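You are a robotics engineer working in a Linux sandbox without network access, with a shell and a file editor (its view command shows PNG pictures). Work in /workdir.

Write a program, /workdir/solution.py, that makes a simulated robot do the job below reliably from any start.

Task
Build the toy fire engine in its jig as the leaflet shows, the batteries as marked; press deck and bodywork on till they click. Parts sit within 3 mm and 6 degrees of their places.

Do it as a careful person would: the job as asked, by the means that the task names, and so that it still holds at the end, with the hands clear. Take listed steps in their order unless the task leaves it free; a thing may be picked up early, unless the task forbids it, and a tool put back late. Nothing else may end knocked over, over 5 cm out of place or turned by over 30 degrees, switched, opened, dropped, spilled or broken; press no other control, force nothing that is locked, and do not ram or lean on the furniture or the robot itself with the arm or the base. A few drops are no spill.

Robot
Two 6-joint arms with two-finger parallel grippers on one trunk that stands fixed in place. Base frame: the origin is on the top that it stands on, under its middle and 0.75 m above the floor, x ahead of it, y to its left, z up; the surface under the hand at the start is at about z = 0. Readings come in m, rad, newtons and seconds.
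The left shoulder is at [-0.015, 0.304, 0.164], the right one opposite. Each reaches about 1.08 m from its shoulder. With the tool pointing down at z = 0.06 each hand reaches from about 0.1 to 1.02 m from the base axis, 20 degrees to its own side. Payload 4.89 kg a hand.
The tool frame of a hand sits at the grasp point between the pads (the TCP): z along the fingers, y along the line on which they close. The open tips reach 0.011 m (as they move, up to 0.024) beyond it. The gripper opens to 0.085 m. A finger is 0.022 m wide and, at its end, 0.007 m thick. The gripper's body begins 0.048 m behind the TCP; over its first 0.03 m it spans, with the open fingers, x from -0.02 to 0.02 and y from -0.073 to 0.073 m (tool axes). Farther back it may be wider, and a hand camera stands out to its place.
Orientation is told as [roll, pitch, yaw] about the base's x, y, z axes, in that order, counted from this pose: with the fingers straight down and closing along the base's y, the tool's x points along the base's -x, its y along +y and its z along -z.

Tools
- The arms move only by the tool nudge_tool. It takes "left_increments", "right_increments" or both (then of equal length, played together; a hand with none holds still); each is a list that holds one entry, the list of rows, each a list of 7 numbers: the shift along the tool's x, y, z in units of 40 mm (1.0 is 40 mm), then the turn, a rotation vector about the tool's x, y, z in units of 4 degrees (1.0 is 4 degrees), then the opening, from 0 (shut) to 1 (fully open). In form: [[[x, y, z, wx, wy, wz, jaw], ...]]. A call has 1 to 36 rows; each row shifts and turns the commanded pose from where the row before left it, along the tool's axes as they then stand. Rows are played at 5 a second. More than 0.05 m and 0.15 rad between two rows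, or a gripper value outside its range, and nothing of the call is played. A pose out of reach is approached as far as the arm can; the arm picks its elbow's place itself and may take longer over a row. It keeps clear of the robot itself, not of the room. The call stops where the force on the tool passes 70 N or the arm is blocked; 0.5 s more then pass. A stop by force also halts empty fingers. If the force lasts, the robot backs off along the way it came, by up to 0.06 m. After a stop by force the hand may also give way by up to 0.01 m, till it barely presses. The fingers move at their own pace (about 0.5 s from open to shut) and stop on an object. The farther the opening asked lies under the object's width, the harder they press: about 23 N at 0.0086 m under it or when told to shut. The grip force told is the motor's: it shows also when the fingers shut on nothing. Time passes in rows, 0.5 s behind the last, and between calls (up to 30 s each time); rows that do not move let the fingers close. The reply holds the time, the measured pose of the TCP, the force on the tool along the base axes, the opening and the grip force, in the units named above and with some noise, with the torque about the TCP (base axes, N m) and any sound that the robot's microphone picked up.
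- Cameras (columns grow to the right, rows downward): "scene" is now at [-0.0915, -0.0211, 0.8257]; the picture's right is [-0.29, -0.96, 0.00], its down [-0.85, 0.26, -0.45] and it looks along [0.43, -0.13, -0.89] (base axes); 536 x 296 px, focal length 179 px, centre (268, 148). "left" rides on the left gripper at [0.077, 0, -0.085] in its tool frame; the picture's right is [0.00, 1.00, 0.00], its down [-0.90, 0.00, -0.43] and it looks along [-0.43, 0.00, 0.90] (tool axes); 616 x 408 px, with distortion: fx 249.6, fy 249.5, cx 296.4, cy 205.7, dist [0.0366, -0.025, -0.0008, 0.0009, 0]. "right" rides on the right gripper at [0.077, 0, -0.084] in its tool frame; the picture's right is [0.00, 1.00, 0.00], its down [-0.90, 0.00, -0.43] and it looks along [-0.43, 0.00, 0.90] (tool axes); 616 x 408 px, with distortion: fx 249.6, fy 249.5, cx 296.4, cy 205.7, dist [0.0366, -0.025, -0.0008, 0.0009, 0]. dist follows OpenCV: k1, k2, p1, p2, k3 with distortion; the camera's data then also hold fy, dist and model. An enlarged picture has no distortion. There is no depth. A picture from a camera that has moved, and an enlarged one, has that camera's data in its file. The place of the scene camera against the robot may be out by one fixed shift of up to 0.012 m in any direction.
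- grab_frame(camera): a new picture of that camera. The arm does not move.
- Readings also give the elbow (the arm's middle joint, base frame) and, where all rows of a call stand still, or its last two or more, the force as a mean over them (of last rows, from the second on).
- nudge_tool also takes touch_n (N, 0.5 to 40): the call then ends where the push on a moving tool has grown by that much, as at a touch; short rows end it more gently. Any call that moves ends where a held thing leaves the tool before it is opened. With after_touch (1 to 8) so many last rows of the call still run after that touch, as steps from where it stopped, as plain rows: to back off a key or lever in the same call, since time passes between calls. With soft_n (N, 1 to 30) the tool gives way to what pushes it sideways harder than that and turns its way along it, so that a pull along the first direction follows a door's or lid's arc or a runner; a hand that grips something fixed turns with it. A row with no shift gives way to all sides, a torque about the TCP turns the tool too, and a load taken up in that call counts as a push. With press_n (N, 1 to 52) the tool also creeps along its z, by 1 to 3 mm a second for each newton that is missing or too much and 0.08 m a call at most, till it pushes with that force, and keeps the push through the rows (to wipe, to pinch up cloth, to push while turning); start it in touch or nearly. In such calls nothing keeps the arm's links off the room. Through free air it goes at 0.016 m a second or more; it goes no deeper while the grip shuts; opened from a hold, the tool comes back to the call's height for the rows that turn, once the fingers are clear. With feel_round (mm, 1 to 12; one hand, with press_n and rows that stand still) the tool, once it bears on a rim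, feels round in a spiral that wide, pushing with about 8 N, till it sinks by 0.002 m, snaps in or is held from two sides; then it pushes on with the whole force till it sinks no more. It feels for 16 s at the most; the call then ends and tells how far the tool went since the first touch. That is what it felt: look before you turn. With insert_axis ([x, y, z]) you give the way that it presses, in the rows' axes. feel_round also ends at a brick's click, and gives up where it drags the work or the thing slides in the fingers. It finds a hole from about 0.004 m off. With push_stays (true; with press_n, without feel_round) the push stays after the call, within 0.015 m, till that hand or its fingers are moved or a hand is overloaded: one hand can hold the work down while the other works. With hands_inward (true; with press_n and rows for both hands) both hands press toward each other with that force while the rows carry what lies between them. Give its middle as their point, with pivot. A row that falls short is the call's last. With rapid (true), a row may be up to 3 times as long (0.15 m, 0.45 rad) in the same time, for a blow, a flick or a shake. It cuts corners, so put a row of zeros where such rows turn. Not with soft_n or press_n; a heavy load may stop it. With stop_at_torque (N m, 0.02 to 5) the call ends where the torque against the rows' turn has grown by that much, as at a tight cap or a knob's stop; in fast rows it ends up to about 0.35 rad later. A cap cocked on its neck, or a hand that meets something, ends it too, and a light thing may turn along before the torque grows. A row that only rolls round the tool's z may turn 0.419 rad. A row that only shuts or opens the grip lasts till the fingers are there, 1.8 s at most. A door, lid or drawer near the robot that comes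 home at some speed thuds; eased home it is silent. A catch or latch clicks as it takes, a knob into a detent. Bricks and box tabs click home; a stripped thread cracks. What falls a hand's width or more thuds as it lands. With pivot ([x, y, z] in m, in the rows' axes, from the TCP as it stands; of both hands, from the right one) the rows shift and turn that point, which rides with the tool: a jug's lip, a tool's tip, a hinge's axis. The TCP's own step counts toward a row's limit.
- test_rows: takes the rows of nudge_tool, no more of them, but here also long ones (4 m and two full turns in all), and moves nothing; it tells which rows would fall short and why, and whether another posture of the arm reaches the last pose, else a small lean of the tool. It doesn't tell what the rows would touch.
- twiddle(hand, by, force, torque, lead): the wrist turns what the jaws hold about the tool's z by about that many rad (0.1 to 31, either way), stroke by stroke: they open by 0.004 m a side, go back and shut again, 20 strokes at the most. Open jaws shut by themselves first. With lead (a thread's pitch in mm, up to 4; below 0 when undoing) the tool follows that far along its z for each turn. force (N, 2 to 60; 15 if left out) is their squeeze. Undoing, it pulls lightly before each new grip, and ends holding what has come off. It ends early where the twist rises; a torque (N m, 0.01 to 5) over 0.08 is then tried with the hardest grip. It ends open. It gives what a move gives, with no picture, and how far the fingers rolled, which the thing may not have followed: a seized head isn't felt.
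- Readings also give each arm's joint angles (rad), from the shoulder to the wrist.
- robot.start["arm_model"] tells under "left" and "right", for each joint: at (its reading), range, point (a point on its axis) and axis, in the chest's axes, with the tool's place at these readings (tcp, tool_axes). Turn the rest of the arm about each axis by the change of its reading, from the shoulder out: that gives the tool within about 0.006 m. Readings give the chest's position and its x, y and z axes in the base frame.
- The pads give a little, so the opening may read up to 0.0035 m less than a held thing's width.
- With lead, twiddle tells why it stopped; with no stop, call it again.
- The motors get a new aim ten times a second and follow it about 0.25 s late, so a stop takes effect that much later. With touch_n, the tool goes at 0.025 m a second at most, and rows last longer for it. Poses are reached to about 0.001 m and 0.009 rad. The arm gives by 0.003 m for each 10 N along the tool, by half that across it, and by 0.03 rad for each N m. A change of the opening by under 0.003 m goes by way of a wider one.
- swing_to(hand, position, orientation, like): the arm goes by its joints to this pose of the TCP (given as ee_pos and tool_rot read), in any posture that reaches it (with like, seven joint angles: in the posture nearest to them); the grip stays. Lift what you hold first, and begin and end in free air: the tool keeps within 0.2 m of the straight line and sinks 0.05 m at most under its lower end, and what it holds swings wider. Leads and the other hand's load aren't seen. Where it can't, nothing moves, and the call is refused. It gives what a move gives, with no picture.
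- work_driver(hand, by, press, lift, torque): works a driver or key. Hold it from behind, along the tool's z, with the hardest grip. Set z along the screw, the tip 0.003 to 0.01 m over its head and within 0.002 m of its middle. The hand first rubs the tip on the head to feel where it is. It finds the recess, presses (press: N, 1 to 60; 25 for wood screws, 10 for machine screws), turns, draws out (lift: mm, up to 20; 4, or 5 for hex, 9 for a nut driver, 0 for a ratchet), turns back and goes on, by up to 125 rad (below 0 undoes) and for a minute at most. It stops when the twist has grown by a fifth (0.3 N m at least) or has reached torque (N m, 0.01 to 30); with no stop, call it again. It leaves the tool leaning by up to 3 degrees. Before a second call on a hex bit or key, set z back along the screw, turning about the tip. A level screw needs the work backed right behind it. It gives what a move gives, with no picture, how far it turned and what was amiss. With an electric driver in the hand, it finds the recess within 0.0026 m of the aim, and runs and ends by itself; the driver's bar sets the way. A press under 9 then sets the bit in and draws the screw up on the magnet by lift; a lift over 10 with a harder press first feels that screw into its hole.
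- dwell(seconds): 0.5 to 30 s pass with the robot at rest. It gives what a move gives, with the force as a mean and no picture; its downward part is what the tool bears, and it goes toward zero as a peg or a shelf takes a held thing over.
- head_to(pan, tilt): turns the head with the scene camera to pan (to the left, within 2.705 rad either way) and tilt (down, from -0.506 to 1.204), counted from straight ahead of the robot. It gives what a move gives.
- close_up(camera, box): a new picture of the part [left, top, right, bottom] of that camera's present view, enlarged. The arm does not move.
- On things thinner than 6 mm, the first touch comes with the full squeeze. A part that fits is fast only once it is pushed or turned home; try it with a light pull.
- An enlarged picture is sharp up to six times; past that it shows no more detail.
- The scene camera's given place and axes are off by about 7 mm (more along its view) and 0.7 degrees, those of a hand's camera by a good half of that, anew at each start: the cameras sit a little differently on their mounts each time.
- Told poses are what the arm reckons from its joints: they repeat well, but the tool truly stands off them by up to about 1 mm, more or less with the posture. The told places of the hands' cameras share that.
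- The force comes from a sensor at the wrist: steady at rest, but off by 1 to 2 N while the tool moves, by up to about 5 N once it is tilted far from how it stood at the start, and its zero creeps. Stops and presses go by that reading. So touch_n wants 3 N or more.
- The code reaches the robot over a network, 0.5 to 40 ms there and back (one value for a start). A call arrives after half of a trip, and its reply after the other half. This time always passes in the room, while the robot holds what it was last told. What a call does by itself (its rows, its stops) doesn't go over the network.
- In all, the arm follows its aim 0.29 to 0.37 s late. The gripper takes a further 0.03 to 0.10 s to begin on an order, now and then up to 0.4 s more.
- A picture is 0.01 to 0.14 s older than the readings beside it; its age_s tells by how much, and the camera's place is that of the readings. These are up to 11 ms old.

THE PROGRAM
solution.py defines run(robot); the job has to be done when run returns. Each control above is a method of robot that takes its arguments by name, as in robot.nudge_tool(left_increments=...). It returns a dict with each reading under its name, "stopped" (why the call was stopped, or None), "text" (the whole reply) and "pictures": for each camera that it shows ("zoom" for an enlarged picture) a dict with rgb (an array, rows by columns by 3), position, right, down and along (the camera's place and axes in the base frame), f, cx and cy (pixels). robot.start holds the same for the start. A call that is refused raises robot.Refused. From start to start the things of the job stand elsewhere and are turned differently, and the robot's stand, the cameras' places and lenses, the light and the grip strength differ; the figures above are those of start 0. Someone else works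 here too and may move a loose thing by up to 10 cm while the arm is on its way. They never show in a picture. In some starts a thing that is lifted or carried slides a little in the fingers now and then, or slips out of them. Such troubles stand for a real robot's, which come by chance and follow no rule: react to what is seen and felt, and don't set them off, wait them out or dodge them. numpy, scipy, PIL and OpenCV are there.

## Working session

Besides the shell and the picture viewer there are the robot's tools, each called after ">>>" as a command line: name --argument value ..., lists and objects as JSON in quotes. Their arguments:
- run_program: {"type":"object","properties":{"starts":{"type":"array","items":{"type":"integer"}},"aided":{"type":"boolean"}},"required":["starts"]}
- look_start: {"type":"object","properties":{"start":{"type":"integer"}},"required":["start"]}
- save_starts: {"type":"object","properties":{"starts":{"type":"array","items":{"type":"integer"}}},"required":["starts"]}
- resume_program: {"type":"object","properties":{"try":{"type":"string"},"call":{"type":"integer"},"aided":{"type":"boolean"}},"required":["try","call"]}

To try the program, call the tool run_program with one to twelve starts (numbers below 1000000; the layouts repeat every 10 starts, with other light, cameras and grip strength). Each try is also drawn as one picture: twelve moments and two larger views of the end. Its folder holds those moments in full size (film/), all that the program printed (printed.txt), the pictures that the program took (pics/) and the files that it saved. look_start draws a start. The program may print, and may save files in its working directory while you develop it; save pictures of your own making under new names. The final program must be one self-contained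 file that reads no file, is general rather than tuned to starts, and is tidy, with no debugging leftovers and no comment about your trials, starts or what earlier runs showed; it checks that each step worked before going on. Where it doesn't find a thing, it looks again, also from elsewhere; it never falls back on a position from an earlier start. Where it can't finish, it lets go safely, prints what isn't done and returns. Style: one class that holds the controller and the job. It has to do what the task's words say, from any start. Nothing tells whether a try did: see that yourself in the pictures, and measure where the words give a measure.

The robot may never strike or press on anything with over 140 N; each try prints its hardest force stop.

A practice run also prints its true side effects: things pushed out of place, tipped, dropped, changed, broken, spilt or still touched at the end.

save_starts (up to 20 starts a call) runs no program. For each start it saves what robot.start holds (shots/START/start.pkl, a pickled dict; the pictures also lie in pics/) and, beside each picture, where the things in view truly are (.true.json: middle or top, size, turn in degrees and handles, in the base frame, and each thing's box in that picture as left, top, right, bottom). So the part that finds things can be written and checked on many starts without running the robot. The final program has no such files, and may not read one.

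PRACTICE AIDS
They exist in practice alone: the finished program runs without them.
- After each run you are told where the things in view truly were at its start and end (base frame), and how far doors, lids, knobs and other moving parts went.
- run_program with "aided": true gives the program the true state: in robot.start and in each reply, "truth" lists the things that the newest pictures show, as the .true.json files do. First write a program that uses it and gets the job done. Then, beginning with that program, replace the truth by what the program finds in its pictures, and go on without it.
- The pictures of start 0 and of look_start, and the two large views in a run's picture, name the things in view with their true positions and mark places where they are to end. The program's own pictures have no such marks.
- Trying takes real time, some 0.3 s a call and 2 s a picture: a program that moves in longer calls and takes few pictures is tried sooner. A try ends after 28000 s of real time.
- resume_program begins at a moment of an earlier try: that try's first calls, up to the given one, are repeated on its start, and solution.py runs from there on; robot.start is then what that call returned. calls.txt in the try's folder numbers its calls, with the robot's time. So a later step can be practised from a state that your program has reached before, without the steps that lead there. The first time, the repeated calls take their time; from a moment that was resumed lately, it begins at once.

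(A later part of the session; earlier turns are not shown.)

```bash
cd /workdir; cat src/e_arm.py
```

```text
# ---------------------------------------------------------------- the robot's build

SIDE = dict(left=1, right=-1)
DOWN = pose(turn=(0, PI, 0))
CAMERA = pose((.0767, 0, -.085), (0, -.445, 0)) @ flat(yaw=PI / 2)
JAW, RELEASE = 85, 5     # the full opening, and by how much more than its width a part is let go (mm)
PAD = 4                  # how far behind the fingertips a part is held (mm)
HOVER = 12 * MM          # how far above its guides a part is lined up
SHORT = 1.2 * MM         # how far above its place a part may be let go
LIMB = .062              # the room that the arm's links need round their middle lines


def other(hand):
    return 'left' if hand == 'right' else 'right'


def base_of(hand):
    return np.array([.06, .42 * SIDE[hand], 0])


def fingertip(width):
    """How far (mm) the tips reach beyond the TCP at this opening (mm)."""
    return np.sqrt(57 ** 2 - (width / 2 - 5.5) ** 2) - 32.6


@lru_cache(None)
def gripper(width):
    """The hand in its tool frame, at an opening in whole mm."""
    tip, half = fingertip(width), width / 2

    def slab(x, *outline):
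        return np.array([(s * x, y, z) for s in (1, -1) for y, z in outline], float)

    finger = [block(-11, 11, half, half + 7.5, tip - 37.5, tip),
              slab(8, (half + 7, tip - 5), (half + 14.5, tip - 11), (half + 14.5, tip - 45), (half + 7, tip - 45)),
              slab(14, (half + 4, tip - 40), (half + 16, tip - 38), (half + 32, tip - 52), (half + 31, tip - 64),
                   (73, -80), (66, -95), (30, -85)),
              slab(20, (half + 1, tip - 47), (half + 8, tip - 41), (half + 14, tip - 48), (19, -84), (6, -80))]
    body = [block(-20, 20, -22, 22, -78, -52), lathe(0, 0, [(38, -145), (38, -90), (30, -62)], sides=12),
            lathe(0, 0, [(45, -300), (45, -145)], sides=12)]
    return shape((BLACK, [half for solid in finger for half in mirrored(solid, y=True)] + body),
                 (DARK, [block(38, 100, -25, 25, -125, -95)]))


def grips(width, tips, xs=(0,), ys=(0,), yaws=(0,), lean=50, cost=0.):
    """Ways to hold a part, the best first, as the tool's pose in its frame. The fingertips come down to the
    height tips (mm), and the hand may lean (degrees)."""
    def hold(x, y, yaw, tilt):
        pads = flat(x * MM, y * MM, (tips + PAD * np.cos(tilt) + 11 * abs(np.sin(tilt))) * MM, yaw)
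        return pads @ pose(turn=(0, tilt, 0)) @ DOWN @ flat(z=(PAD - fingertip(width)) * MM)

    return [Record(width=width, lean=abs(tilt), hold=hold(x, y, *np.radians([yaw + flip, tilt])),
                   cost=cost + .4 * rank + (tilt / 10) ** 2 * .35 + .4 * bool(tilt))
            for rank, x in enumerate(xs) for y in ys for yaw in yaws for flip in (0, 180)
            for tilt in range(-lean, lean + 1, 10)]


# The grips that leave the fingers room where the part is put on.
GRIPS = dict(
    chassis=grips(56, 1.5, xs=(8, 28, -32, 46, -55)), axle=grips(14, 32.5, ys=(36, -36), lean=0),
    battery=grips(14, 4.3, xs=(0, 3, -3), lean=30), gearbox=grips(25.6, 8, xs=(-5, -25, 8)),
    deck=grips(56, 3, xs=(5, 28, 50)),
    reel=grips(26, 1.5, yaws=(90,)), seat=grips(40, 1.5) + grips(22, 1.5, yaws=(90,), cost=1),
    tank=grips(56, 20, xs=(0, 25, -20)), cab=grips(56, 26),
    turntable=grips(38, 1.5) + grips(38, 1.5, yaws=(45, 90, 135), cost=.4),
    lightbar=grips(14, 1.5, yaws=(90,)) + grips(44, 1.5, cost=.3), ladder=grips(26, 1.5, xs=(-40, -64, -15, 10)))

# Further ones, to fetch a part out of a tight spot.
SPARE_GRIPS = dict(
    chassis=grips(56, 1.5, xs=(75, -80, 115, -115), cost=3),
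    axle=grips(43.4, 15, ys=(36, -36), yaws=(90,), lean=0, cost=1) + grips(11.2, 17, yaws=(90,), lean=0, cost=2),
    battery=grips(14, 5.3, xs=(16, -16), lean=30, cost=1) + grips(50, 3, yaws=(90,), lean=30, cost=2),
    gearbox=grips(25.6, 13, xs=(-5, -45), cost=1) + grips(19.6, 10, xs=(45,), cost=2),
    deck=grips(56, 11, xs=(5, -35, 50, -75, 85, -115, 115), cost=2), reel=grips(26, 10, cost=1),
    seat=grips(40, 7, cost=1) + grips(7, 20, xs=(-7.5,), yaws=(90,), cost=2),
    tank=grips(56, 34, xs=(0, 30, -30, 58, -58), cost=1), cab=grips(62, 30, yaws=(90,), cost=1) + grips(56, 42, cost=1),
    turntable=grips(38, 7, yaws=(0, 45, 90, 135), cost=1), lightbar=grips(14, 7, ys=(0, 14, -14), yaws=(90,), cost=1),
    ladder=grips(26, 5, xs=(-10, 30, -70, 70), cost=2))


def column(radius, z0, z1, x=0, y=0):
    return lathe(x, y, [(radius, z0), (radius, z1)], sides=16)


MAST = shape((DARK, [column(54, 0, 100, -5), block(-70, 30, -40, 40, 100, 800)]))
MAST_AXIS = np.array([[(-.02, 0, 0)], [(-.02, 0, .8)]])
FOOT = shape((DARK, [column(76, 0, 25), column(63, 25, 230)]))
SHOULDER = shape((DARK, [column(62, 0, 210)]))
UPPER_ARM, FOREARM = (shape((GREY, [column(radius, -radius, length + radius)]))
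                      for radius, length in ((62, 425), (50, 392)))


def posture(hand, tools):
    """How the arm stands for each of these tool poses, with its elbow up."""
    top = base_of(hand) + (0, 0, .164)
    wrist = tools[:, :3, 3] - .242 * tools[:, :3, 2] - top
    radius = norm(wrist[:, :2], axis=1)
    heading = np.arctan2(wrist[:, 1], wrist[:, 0]) + SIDE[hand] * np.arcsin(np.minimum(.134 / radius, 1))
    ahead = np.column_stack([np.cos(heading), np.sin(heading), 0 * heading])
    across = np.cross((0, 0, 1), ahead)
    link = np.cross(tools[:, :3, 2], across)
    link /= norm(link, axis=1)[:, None]
    out, up = ((wrist - .1 * link) * ahead).sum(1), (wrist - .1 * link)[:, 2]
    span = np.hypot(out, up)
    lift = np.arctan2(up, out) + np.arccos(np.clip((.425 ** 2 - .392 ** 2 + span ** 2) / (.85 * span), -1, 1))
    elbow = top + .425 * (np.cos(lift)[:, None] * ahead + np.outer(np.sin(lift), (0, 0, 1)))
    inward = -.138 * SIDE[hand] * across
    return Record(heading=heading, radius=radius, span=span, lift=lift, top=top, inward=inward, elbow=elbow,
                  wrist=top + out[:, None] * ahead + np.outer(up, (0, 0, 1)),
                  roll=np.arctan2(-(link * tools[:, :3, 1]).sum(1), -(link * tools[:, :3, 0]).sum(1)))


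def to_segment(points, a, b):
    """Distances from the points (n x k x 3) to one segment for each n."""
    a, b = np.broadcast_arrays(a, b)
    way, points = (b - a)[:, None], points - a[:, None]
    along = np.clip((points * way).sum(-1) / (way * way).sum(-1), 0, 1)
    return norm(points - along[..., None] * way, axis=-1)


def arm_allows(hand, tools, width=None, load=None):
    """Whether the arm reaches all the poses and stays off the robot itself, with the hand so far open (mm) and
    with these points (tool frame) as its load."""
    tools = np.array(tools)
    arm = posture(hand, tools)
    if not ((arm.radius > .16) & (arm.span > .155) & (arm.span < .8) & (arm.lift < 3.1)
            & (np.abs(arm.roll) < 2.98) & (np.abs(arm.heading) < 2.9)).all():
        return False
    if width is None:
        return True
    shoulder, points = arm.top + arm.inward, gripper(round(width)).outline[::7]
    own, mast = [(base_of(hand)[None], arm.top), (arm.top, shoulder), (shoulder, arm.elbow + arm.inward)], MAST_AXIS
    tests = [(points, .09, own), (points, .091, [mast]), (CAMERA[None, :3, 3], .1, [(arm.elbow, arm.wrist)]),
             *([] if load is None else [(load[::3], .074, own)])]
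    return all(to_segment(swept(tools, points).reshape(len(tools), -1, 3), *link).min() > room
               for points, room, links in tests for link in links)


def limbs_clear(hand, tools, scene):
    """Whether the arm's links stay off the bench and the scene at all these tool poses."""
    tools = np.array(tools)
    arm = posture(hand, tools)
    chain = [arm.top + 1.15 * arm.inward, arm.elbow + arm.inward, arm.elbow, arm.wrist, arm.wrist + arm.inward,
             tools[:, :3, 3] - .242 * tools[:, :3, 2]]
    points = np.concatenate([np.linspace(a, b, 7).reshape(-1, 3) for a, b in zip(chain, chain[1:])])
    return points[:, 2].min() > LIMB and gap(points, scene, LIMB) >= LIMB


def laid_along(a, b):
    """A pose at a whose z axis points at b."""
    way = (b - a) / norm(b - a)
    axis = np.cross((0, 0, 1), way) + 1e-9
    return pose(a, axis / norm(axis) * np.arccos(way[2]))


def arm_scene(hand, tool, width):
    """The whole arm as a scene of (shape, pose)."""
    arm = posture(hand, tool[None])
    inward, elbow = arm.inward[0], arm.elbow[0]
    return [(FOOT, pose(base_of(hand))), (SHOULDER, laid_along(arm.top, arm.top + inward)),
            (UPPER_ARM, laid_along(arm.top + inward, elbow + inward)), (FOREARM, laid_along(elbow, arm.wrist[0])),
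            (gripper(round(width)), tool)]


def aside(hand, bearing):
    """A pose for the idle hand, high up and so far round its base to the outer side."""
    return pose(base_of(hand)) @ flat(yaw=bearing * SIDE[hand]) @ flat(.42, 0, .36) @ DOWN


def viewpoint(target, distance, yaw, slant=0., toward=0.):
    """The tool's pose whose camera looks at the target, its sight slanted from the vertical to the heading toward."""
    tilt = pose(turn=(slant * np.sin(toward), -slant * np.cos(toward), 0))
    return pose(target) @ tilt @ flat(z=distance, yaw=yaw + PI / 2) @ pose(turn=(PI, 0, 0)) @ inv(CAMERA)


# ---------------------------------------------------------------- paths (lists of tool poses, one for each row)

def line(a, b, step=.04, turn=.13):
    """The poses after a, up to b."""
    count = int(max(norm((b - a)[:3, 3]) / step, norm(turn_of(inv(a) @ b)) / turn)) + 1
    return [between(a, b, (k + 1) / count) for k in range(count)]


def leg(a, b):
    return line(a, b, .03) if norm(a - b) > 1e-4 else []


def raised(tool, height):
    return shifted(tool, (0, 0, height))


def backed(tool, height):
    """The tool drawn up by this height, in the plane of its pads."""
    way = (0, 0, 1) - tool[2, 1] * tool[:3, 1]
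    return shifted(tool, way * height / way[2])


def swing(hand, a, b, radius):
    """From a to b, straight where that keeps the radius from the arm's base, and never rolling through its stop."""
    base, arm = base_of(hand), posture(hand, np.array([a, b]))
    ends = np.array([a[:3, 3], b[:3, 3]]) - base
    bearing, far = np.arctan2(ends[:, 1], ends[:, 0]), norm(ends[:, :2], axis=1)
    yaw = arm.heading + arm.roll + wrap(np.array([yaw_of(a), yaw_of(b)]) - arm.heading - arm.roll)
    tilts = [flat(yaw=-turn) @ shifted(end, -end[:3, 3]) for turn, end in zip(yaw, (a, b))]
    u = np.linspace(0, 1, 400)
    arc = min(abs(bearing[1] - bearing[0]), 2.8) / PI
    chord = np.sinc(arc) / ((1 - u) * np.sinc((1 - u) * arc) / far[0] + u * np.sinc(u * arc) / far[1])
    angle = np.interp(u, (0, 1), bearing)
    xy = np.maximum(chord, radius)[:, None] * np.column_stack([np.cos(angle), np.sin(angle)])
    bend = turn_of(inv(tilts[0]) @ tilts[1])
    effort = np.maximum(np.hypot(norm(np.diff(xy, axis=0), axis=1), (ends[1, 2] - ends[0, 2]) / 399) / .044,
                        (abs(yaw[1] - yaw[0]) + norm(bend)) / 399 / .135)
    effort = np.concatenate([[0], np.cumsum(effort + 1e-9)])
    path = [flat(np.interp(v, u, xy[:, 0]) + base[0], np.interp(v, u, xy[:, 1]) + base[1],
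                 np.interp(v, (0, 1), ends[:, 2]), np.interp(v, (0, 1), yaw)) @ tilts[0] @ pose(turn=bend * v)
            for v in np.interp(np.linspace(0, effort[-1], int(effort[-1]) + 2), effort, u)]
    return leg(a, path[0]) + path[1:] + leg(path[-1], b)


def swept(tools, points):
    tools = np.array(tools)
    return (points @ tools[:, :3, :3].transpose(0, 2, 1) + tools[:, None, :3, 3]).reshape(-1, 3)


def shaft_gap(tool, width, height, scene):
    """The room round the hand as it comes down to this pose from that height above it."""
    points = gripper(round(width)).outline
    least = gap(moved(tool, points), scene, 6 * MM)
    return least and gap(swept([backed(tool, z) for z in np.arange(0, height, .008) + .008], points), scene, least)


def route(hand, start, goal, scene, width, load=None):
    """A path up, over and down that keeps the hand, so far open (mm), and the points of its load (tool frame)
    clear of the scene; None if there is none."""
    points = gripper(round(width)).outline
    points = points if load is None else np.concatenate([points, load])
    below = max(tool[2, 3] - moved(tool, points)[:, 2].min() for tool in (start, goal))
    for height in (.07, .1, .135, .2):
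        a, b = (raised(tool, max(height + below - tool[2, 3], 0)) for tool in (start, goal))
        for radius, front in ((0, 0), (.27, 0), (.33, 0), (0, .23), (.39, 0), (.33, .23)):
            c, d = (shifted(tool, (max(front - tool[0, 3], 0) * (front and abs(tool[1, 3]) < .3), 0, 0))
                    for tool in (a, b))
            up, over, down = leg(start, a), leg(a, c) + swing(hand, c, d, radius) + leg(d, b), leg(b, goal)
            checked = up[1:] + over + down
            if not (arm_allows(hand, checked, width, load) and limbs_clear(hand, checked, scene)):
                continue
            halves = [shifted(q, (p - q)[:3, 3] / 2) for p, q in zip([a, *over], over)]
            if gap(swept(over + halves, points), scene, 10 * MM) > 9 * MM:
                return up + up[-1:] + over + (over[-1:] + down if down else [])
    return None
```

```bash
cd /workdir; cat src/f_job.py
```

```text
def loose_part(kind, place, sure=False):
    """A part that is not yet put on. sure: its front is told from its back; barred lists the (hand, tool pose)
    with which it could not be taken."""
    return Record(kind=kind, pose=place, sure=sure, barred=[])


def take_of(plan):
    """The tool's pose at which a plan grips its part."""
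    return plan.part.pose @ plan.alike @ plan.hold


def load_of(plan):
    """The outline of a plan's part in the frame of the tool that holds it."""
    return moved(inv(plan.hold), SHAPES[plan.part.kind].outline)


# ---------------------------------------------------------------- the controller and the job

class FireEngineBuilder:
    """Finds the jig and the parts with the hand cameras and puts the parts on in the leaflet's order."""

    def __init__(self, robot):
        self.robot, self.now = robot, robot.start
        self.lens = robot.start.get('pictures')
        self.aim = {hand: self.tool(hand) for hand in SIDE}     # the pose asked for
        self.jaw = {hand: JAW for hand in SIDE}                 # the opening asked for (mm)
        self.clicks = 0                                         # how many the microphone has heard
        self.mount = {}                                         # each calibrated camera's error on its mount
        self.active = None                                      # the hand that is not parked
        self.jig = None
        self.built = {'jig': Record(kind='jig', pose=flat())}   # poses in the jig's frame
        self.loose = []                                         # parts on the bench, poses in the base frame
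        self.fixed = shape((GREY, [block(530, 800, -1500, 1500, 0, 270)]))      # all else on the bench
        self.vacant = np.zeros(BENCH_CELLS, bool)               # the cells seen to be free of that
        self.plus_forward = {}                                  # how the battery bays are marked
        self.step = STEPS[0]

    # ------------------------------------------------------------ moving

    def call(self, name, **arguments):
        reply = getattr(self.robot, name)(**arguments)
        if 'left_ee_pos' in reply:
            self.now = reply
        self.clicks += any('snap' in told or 'click' in told for told in reply['text'].splitlines()
                           if told.startswith('heard'))
        return reply

    def tool(self, hand):
        roll, pitch, yaw = self.now[hand + '_tool_rot']
        return flat(*self.now[hand + '_ee_pos'], yaw) @ pose(turn=(0, pitch, 0)) @ pose(turn=(roll, 0, 0)) @ DOWN

    def width(self, hand):
        return self.now[hand + '_grip_width'] / MM

    def rows(self, hand, path):
        steps = [inv(a) @ b for a, b in zip([self.aim[hand], *path], path)]
        return [[*map(float, (*s[:3, 3] / .04, *turn_of(s) / np.radians(4))), self.jaw[hand] / JAW] for s in steps]

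    def play(self, hand, path, still=0, **options):
        """Runs a path and then rests for so many rows; tells why it stopped short, or None."""
        rows, stopped = self.rows(hand, path + path[-1:] * still), None
        for first in range(0, len(rows), 36):
            stopped = stopped or self.call('nudge_tool', **{hand + '_increments': [rows[first:first + 36]]},
                                           **options)['stopped']
        astray = norm((self.tool(hand) - path[-1])[:3, 3]) > (2 if still else 8) * MM
        self.aim[hand] = between(path[-1], self.tool(hand), 1 if stopped or astray else .35 * bool(still))
        return stopped

    def move(self, hand, goal, step=.03, **options):
        return self.play(hand, line(self.aim[hand], goal, step), **options)

    def set_jaw(self, hand, width):
        self.jaw[hand] = float(np.clip(width, 0, JAW))
        self.play(hand, [self.aim[hand]])

    def reaches(self, hand, path):
        """Asks the robot whether the arm can follow the path."""
        every = len(path) // 34 + 1
        try:
            reply = self.call('test_rows', **{hand + '_increments': [self.rows(hand, path[::-every][::-1])]})
        except self.robot.Refused:
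            return True
        return not any('fall short' in key for key in reply)

    def travel(self, hand, goal, opening=JAW, still=2):
        """Takes the empty hand to a pose in free air, the other one parked; tells whether it got there."""
        self.take_turn(hand)
        path = route(hand, self.aim[hand], goal, self.room(hand), max(opening, self.width(hand)))
        if path is None or not self.reaches(hand, path):
            return False
        self.jaw[hand] = min(opening, JAW)
        return not self.play(hand, path, still)

    def take_turn(self, hand):
        """Gets the other hand out of the way."""
        idle = other(hand)
        start, goal = self.aim[idle], self.parking(idle)
        if norm(start[:3, 3] - goal[:3, 3]) > .02:
            room = self.bench() + arm_scene(hand, self.tool(hand), JAW)
            high = raised(start, max(goal[2, 3] - start[2, 3], 0))
            self.play(idle, route(idle, start, goal, room, JAW) or line(start, high) + swing(idle, high, goal, .33))
        self.active = hand

    def parking(self, hand):
        """Behind the bench, unless this step leaves the engine in the way of the shoulder as it turns."""
        if self.jig is None:
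            return aside(hand, 1.2)
        engine = self.assembly() + [(SHAPES[self.step.kind], self.seat_of(self.step))]
        free = limbs_clear(hand, [aside(hand, bearing) for bearing in np.arange(.3, 2.4, .1)], engine)
        return aside(hand, 2.4 if free else .35)

    def hands_for(self, point):
        """The hands, the one that suits this spot first."""
        return sorted(SIDE, key=lambda hand: abs(base_of(hand)[1] - point[1]) - .5 * (hand == self.active))

    # ------------------------------------------------------------ what stands where

    def assembly(self, jig=None):
        jig = self.jig if jig is None else jig
        return [] if jig is None else [(SHAPES[part.kind], jig @ part.pose) for part in self.built.values()]

    def things(self, without=None):
        return self.assembly() + [(SHAPES[part.kind], part.pose) for part in self.loose if part is not without]

    def bench(self, without=None):
        return self.things(without) + [(self.fixed, flat()), (MAST, flat()),
                                       *[(FOOT, pose(base_of(hand))) for hand in SIDE]]

    def room(self, hand, without=None):
        """All that this hand has to keep clear of."""
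        return self.bench(without) + arm_scene(other(hand), self.parking(other(hand)), JAW)

    def zone(self):
        """The cells of the bench that belong to this job."""
        near = True if self.jig is None else np.abs(BENCH[..., 1] - self.jig[1, 3]) < .62
        return (BENCH[..., 0] < .64) & near

    def missing(self, kind):
        """How many parts of a kind are neither put on nor known to lie somewhere."""
        return (sum(step.kind == kind and step.name not in self.built for step in STEPS)
                - sum(part.kind == kind for part in self.loose))

    def forget(self, part):
        self.loose = [rest for rest in self.loose if rest is not part]

    def seat_of(self, step, jig=None):
        turn = PI * (step.kind == 'battery' and not self.plus_forward.get(step.name))
        return (self.jig if jig is None else jig) @ self.built[step.on].pose @ step.seat @ flat(yaw=turn)

    def at_turn(self, step):
        """A copy of the builder that sees the bench as it will be when this step comes."""
        later, index = copy(self), STEPS.index(step)
        later.built, later.step = dict(self.built), step
        for earlier in STEPS[:index]:
            later.built.setdefault(earlier.name, Record(kind=earlier.kind, pose=later.seat_of(earlier, flat())))
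        later.loose = [part for part in self.loose if any(part.kind == rest.kind for rest in STEPS[index:])]
        return later

    # ------------------------------------------------------------ looking

    def frame(self, hand):
        """A whole picture of the hand's camera, sorted by hues."""
        picture = self.call('grab_frame', camera=hand)['pictures'][hand]
        robot = [link for arm in SIDE for link in arm_scene(arm, self.tool(arm), self.width(arm))] + [(MAST, flat())]
        view = as_view(picture, self.mount.get(hand, flat()), robot)
        view.shares = hue_shares(view)
        return view

    def close_up(self, hand, points, border=25 * MM):
        """An enlarged picture of these points and what is round them."""
        whole = self.lens[hand]
        size, mount = np.array(whole['rgb'].shape[1::-1]), self.mount.get(hand, flat())
        lens = Record(camera=self.tool(hand) @ CAMERA @ mount, f=whole['f'], centre=(whole['cx'], whole['cy']))
        pixels = np.clip(project(lens, points), 0, size)
        margin = border * lens.f / norm(points.mean(0) - lens.camera[:3, 3])
        half = size / 2 * np.clip(((np.ptp(pixels, axis=0) + 2 * margin) / size).max(), 1 / 6, .98)
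        middle = np.clip((pixels.min(0) + pixels.max(0)) / 2, half, size - half)
        picture = self.call('close_up', camera=hand, box=[*map(float, (*middle - half, *middle + half))])
        return as_view(picture['pictures']['zoom'], mount, [(gripper(round(self.width(hand))), self.tool(hand))])

    def overlook(self, x, y, height=.47):
        """A picture from above a spot, by the hand at work if it can get there; [] if neither can."""
        for hand, slant in itertools.product(self.hands_for((x, y)), (0, .3, -.3, -.6)):
            toward = np.arctan2(y - base_of(hand)[1], x - base_of(hand)[0])
            goal = viewpoint((x, y, 0), height, 0, slant, toward)
            if arm_allows(hand, [goal], JAW) and (self.jig is None or self.calibrate(hand)) and self.travel(hand, goal):
                return [self.frame(hand)]
        return []

    def look_round(self, points, count):
        """Enlarged pictures of these points from up to so many sides."""
        middle, views, sides = (points.min(0) + points.max(0)) / 2, [], []
        distance = max(.2, .9 * np.ptp(points, axis=0).max())
        for hand in self.hands_for(middle):
            goals = [(toward, far, viewpoint(middle, distance + far, yaw_of(self.aim[hand]) + turn, .4, toward))
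                     for far in (0, .08, .2) for turn in (0, 1.5, -1.5, PI) for toward in np.arange(8) * PI / 4]
            while goals and len(views) < count:
                goals.sort(key=lambda entry: -norm(entry[2] - self.aim[hand]) - 20 * entry[1])
                toward, _, goal = goals.pop()
                if (all(abs(wrap(toward - side)) > 1.5 for side in sides) and arm_allows(hand, [goal], JAW + 20)
                        and self.calibrate(hand) and self.travel(hand, goal)):
                    views.append(self.close_up(hand, points))
                    sides.append(toward)
            if len(views) > 1:
                break
        return views

    def identify(self, views, kind, count):
        """The poses of up to count things of a kind that lie as they were laid out, besides the known ones."""
        body, known, zone = SHAPES[kind], self.things(), self.zone()
        hints = [(score * share_in_sight(view, body, place), place, view) for view in views
                 for score, place in candidates(view, kind, known, zone)]
        tried, found, chosen = [], [], []
        for score, place, view in sorted(hints, key=lambda hint: -hint[0]):
            if len(tried) < 2 + 3 * count and sum(norm(place[:2, 3] - xy) < .025 for xy in tried) < 2:
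                tried.append(place[:2, 3])
                place, quality = recognise(view, kind, place, known)
                found.append((score + 2 * quality, quality, place))
        for _, quality, place in sorted(found, key=lambda entry: -entry[0]):
            if quality > .3 and all(norm(place[:2, 3] - taken[:2, 3]) > .022 for taken in chosen):
                chosen.append(place)
        return chosen[:count]

    def search_for(self, kind, views):
        """Finds one more part of a kind, however it lies; tells whether it did."""
        body, known = SHAPES[kind], self.things()
        zone = self.zone() & (relief([(self.fixed, flat())]) < .1)
        guesses = [place for score, place in locate(views, kind, known, zone) if score > .1]
        guesses = [settle(views, kind, place, known, (3, 2, 1)) for place in guesses]
        guesses += [(place, 1.) for place in self.identify(views, kind, 1)]
        guesses = [place for place, _ in sorted(guesses, key=lambda guess: -guess[1])]
        for _ in range(2):
            if not guesses:
                break
            here = [norm(middle_of(body, place) - middle_of(body, guesses[0])) < .04 for place in guesses]
            self.loose.append(loose_part(kind, guesses[0]))
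            close = self.look_round(moved(guesses[0], body.corners), 3)
            self.loose.pop()
            place, quality = best_fit(close, kind, itertools.compress(guesses, here), known)
            if quality > .3:
                self.loose.append(loose_part(kind, tidied(kind, place), sure=True))
                return True
            guesses = [place for place, tried in zip(guesses, here) if not tried]
        return False

    def find_jig(self):
        for y in (-.3, .2, -.7, -.05, .5, -.5):
            for place in self.identify(self.overlook(.33, y), 'jig', 2):
                self.jig = place
                if self.calibrate(min(SIDE, key=lambda hand: norm(base_of(hand) - place[:3, 3]))):
                    return True
                self.jig = None
        return False

    def calibrate(self, hand):
        """Finds the camera's error on its mount from the jig, seen from several sides; the first hand also fixes
        the jig's place and tells its front from its back."""
        if hand in self.mount:
            return True
        body, middle, first = joined(self.assembly(flat())), self.jig[:3, 3], not self.mount
        toward, seen, lead = np.arctan2(*(middle - base_of(hand))[1::-1]), [], 0
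        for shift, yaw, lean in ((.1, 0, 0), (-.1, 0, 0), (0, 0, .45), (0, 1.45, 0), (0, -1.45, 0)):
            goals = [viewpoint(middle + (0, shift, 0), distance, yaw, slant + lean, toward)
                     for distance, slant in ((.28, 0), (.3, -.25), (.3, .3), (.36, .55), (.45, .75), (.55, .85))]
            if not any(arm_allows(hand, [goal], JAW) and self.travel(hand, goal, still=3) for goal in goals):
                continue
            view = self.close_up(hand, moved(self.jig, body.corners))
            fits = [fit([view], body, search(view, body, self.jig @ flat(yaw=turn), (.018, .018, 0, 0, 0, .04)),
                        (.01, .01, .01, .02, .02, .03), pixels=(2, 1, .5)) for turn in (0, PI)[:1 + first]]
            place, quality = fits[0]
            if quality > (.42 if first else .33) and abs(place[2, 3]) < 9 * MM:
                seen.append((view.told, inv(view.told) @ place))
                lead += quality - fits[-1][1]
                self.jig = flat(*place[:2, 3], 0, yaw_of(place)) if first else self.jig
            elif first and not seen and lean:
                return False
        if len(seen) < 2:
            return False
        self.mount[hand], jig = solve_mount(seen, self.jig, .1 if first else .001)
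        self.jig = jig @ flat(yaw=PI * (lead < 0)) if first else self.jig
        return True

    def sweep(self, x, shift):
        """Pictures of the whole bench from above."""
        ys = self.jig[1, 3] + shift + np.linspace(-.48, .48, 5)
        return [view for y in (ys if self.active == 'right' else ys[::-1]) for view in self.overlook(x, y)]

    def survey(self):
        """Finds all parts that are still to be put on, and what else stands on the bench."""
        self.loose, views = [], []
        for x, shift in ((.38, 0), (.25, .08)):
            views += self.sweep(x, shift)
            for kind in filter(self.missing, list(LOOKS)[1:]):
                self.loose += [loose_part(kind, place) for place in self.identify(views, kind, self.missing(kind))]
            self.fixed, self.vacant = fixtures(views, self.things(), self.zone())
            if not any(map(self.missing, LOOKS)):
                return
        for kind in LOOKS:
            all(self.search_for(kind, views) for _ in range(self.missing(kind)))
        self.fixed, self.vacant = fixtures(views, self.things(), self.zone())

    def find_again(self, part):
        """Looks for a part round where it was last, and then all over the bench."""
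        self.forget(part)
        x, y, _ = middle_of(SHAPES[part.kind], part.pose)
        views = [view for dx, dy in ((0, -.1), (-.09, 0), (0, .1)) for view in self.overlook(x + dx, y + dy, .38)]
        if not (views and self.search_for(part.kind, views)):
            self.search_for(part.kind, views + self.sweep(.33, 0))

    # ------------------------------------------------------------ planning

    def takes(self, part, choice):
        """Those of these grips with which an arm reaches the part as it lies."""
        top, found = moved(part.pose, SHAPES[part.kind].corners)[:, 2].max(), []
        for hand, (alike, cost), grip in itertools.product(SIDE, ALIKE.get(part.kind, [(flat(), 0)]), choice):
            take = part.pose @ alike @ grip.hold
            if take[2, 2] > -.55 or abs(take[2, 1]) > .55 or any(
                    hand == used and norm(take - tool) < .1 for used, tool in part.barred):
                continue
            lowest = moved(take, gripper(round(grip.width)).corners)[:, 2].min()
            rise = max(.07, top + .025) - lowest
            if lowest > .7 * MM and arm_allows(hand, [take, backed(take, rise)]):
                cost += grip.cost + 1.5 * (hand != self.active) + 1.5 * (hand not in self.mount)
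                found += [Record(part=part, hand=hand, alike=alike, hold=grip.hold, width=grip.width, rise=rise,
                                 opening=grip.width + spare, cost=cost + extra, room=None)
                          for spare, extra in ((16, 0), (7, .6))]
        return found

    def plan(self, takes, goal, entry):
        """The best of these grips for taking the part to the goal, or None."""
        ranked, best, dead_ends = [], None, []
        for plan in takes:
            put = goal @ plan.hold
            tools = np.array([take_of(plan), put, raised(put, entry + .03)])
            if plan.room != 0 and arm_allows(plan.hand, tools):
                arm = posture(plan.hand, tools)
                ranked.append((plan.cost + .15 * abs(arm.roll[0] - arm.roll[1]) + .1 * np.abs(arm.roll[:2]).sum()
                               + 10 * max(arm.span.max() - .72, 0) + 20 * max(.19 - arm.span.min(), 0), plan))
        for cost, plan in sorted(ranked, key=lambda entry: entry[0]):
            if best and cost >= best.cost:
                break
            if (plan.hand, id(plan.hold), id(plan.alike)) in dead_ends:
                continue
            plan.room = self.pick_room(plan) if plan.room is None else plan.room
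            cost += (6 * MM - plan.room) / (3 * MM)
            if plan.room and not (best and cost >= best.cost):
                if self.carry_path(plan, take_of(plan), goal, entry):
                    best = Record(**dict(vars(plan), cost=cost, goal=goal, entry=entry))
                else:
                    dead_ends.append((plan.hand, id(plan.hold), id(plan.alike)))
        return best

    def pick_room(self, plan):
        """The least room that the hand has while it comes down on the part and shuts; 0 where it is too little."""
        take, room = take_of(plan), self.room(plan.hand, plan.part)
        tools = [take, backed(take, plan.rise)]
        if (not all(arm_allows(plan.hand, tools, width) for width in (plan.opening, plan.width))
                or not limbs_clear(plan.hand, tools, room)
                or shaft_gap(take, plan.opening, .03, [(SHAPES[plan.part.kind], plan.part.pose)]) < 2 * MM):
            return 0
        least = min(shaft_gap(take, plan.opening, plan.rise, room), shaft_gap(take, plan.width, .03, room))
        return least if least > 1.2 * MM else 0

    def carry_path(self, plan, start, goal, entry):
        """The way of the held part from the tool's pose start to above the goal; None if it or the goal is tight."""
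        put, room, load = goal @ plan.hold, self.room(plan.hand, plan.part), load_of(plan)
        if (arm_allows(plan.hand, [put], plan.width + RELEASE, load) and limbs_clear(plan.hand, [put], room)
                and shaft_gap(raised(put, SHORT), plan.width + RELEASE, entry + .03, room) > .4 * MM):
            return route(plan.hand, start, raised(put, entry + HOVER), room, plan.width, load)
        return None

    def direct_plan(self, part):
        """The best way of the part to its place in the present step, or None."""
        choice = [grip for grip in GRIPS[part.kind] if grip.lean <= 30]
        return self.plan(self.takes(part, choice), self.seat_of(self.step), self.step.entry)

    def free_spots(self, part):
        """Poses on bare mat with room all round for the part, those that suit the arm nearest to the jig first."""
        free = self.vacant & self.zone() & (np.abs(BENCH[..., 0] - .28) < .22) & ~footprint(self.bench(part))
        room = cv2.distanceTransform(free.astype(np.uint8), cv2.DIST_L2, 3) * CELL
        base, grid = min(map(base_of, SIDE), key=lambda base: norm(base - self.jig[:3, 3])), BENCH[::8, ::8]
        grid, spots = grid[free[::8, ::8]], []
        for yaw in np.arange(12) * PI / 6:
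            outline = moved(flat(yaw=yaw), SHAPES[part.kind].outline[::3])[:, :2]
            least = sampled(room, (grid[:, None] + outline - BENCH_CORNER)[..., ::-1] / CELL).min(1)
            spots += [(4 * max(abs(norm(xy - base[:2]) - .38) - .07, 0) + norm(xy - part.pose[:2, 3])
                       + .05 * abs(wrap(yaw - yaw_of(part.pose))) + 20 * max(.03 - margin, 0), flat(*xy, 0, yaw))
                      for xy, margin in zip(grid, least) if margin > .012]
        return [spot for _, spot in sorted(spots, key=lambda entry: entry[0])]

    def relay_plan(self, part, step):
        """A way to set the part down on a spot from which it can go straight to its place in that step, or None."""
        takes = self.takes(part, GRIPS[part.kind] + SPARE_GRIPS[part.kind])
        for plan in takes:
            plan.room = self.pick_room(plan)
        takes, later, tried = [plan for plan in takes if plan.room], self.at_turn(step), []
        later.forget(part)
        for spot in self.free_spots(part) if takes else ():
            if len(tried) < 25 and all(norm(spot[:2, 3] - old[:2, 3]) > .07 or norm(spot - old) > 1.2 for old in tried):
                tried.append(spot)
                plan = later.direct_plan(loose_part(part.kind, spot)) and self.plan(takes, spot, 0)
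                if plan:
                    return plan
        return None
```

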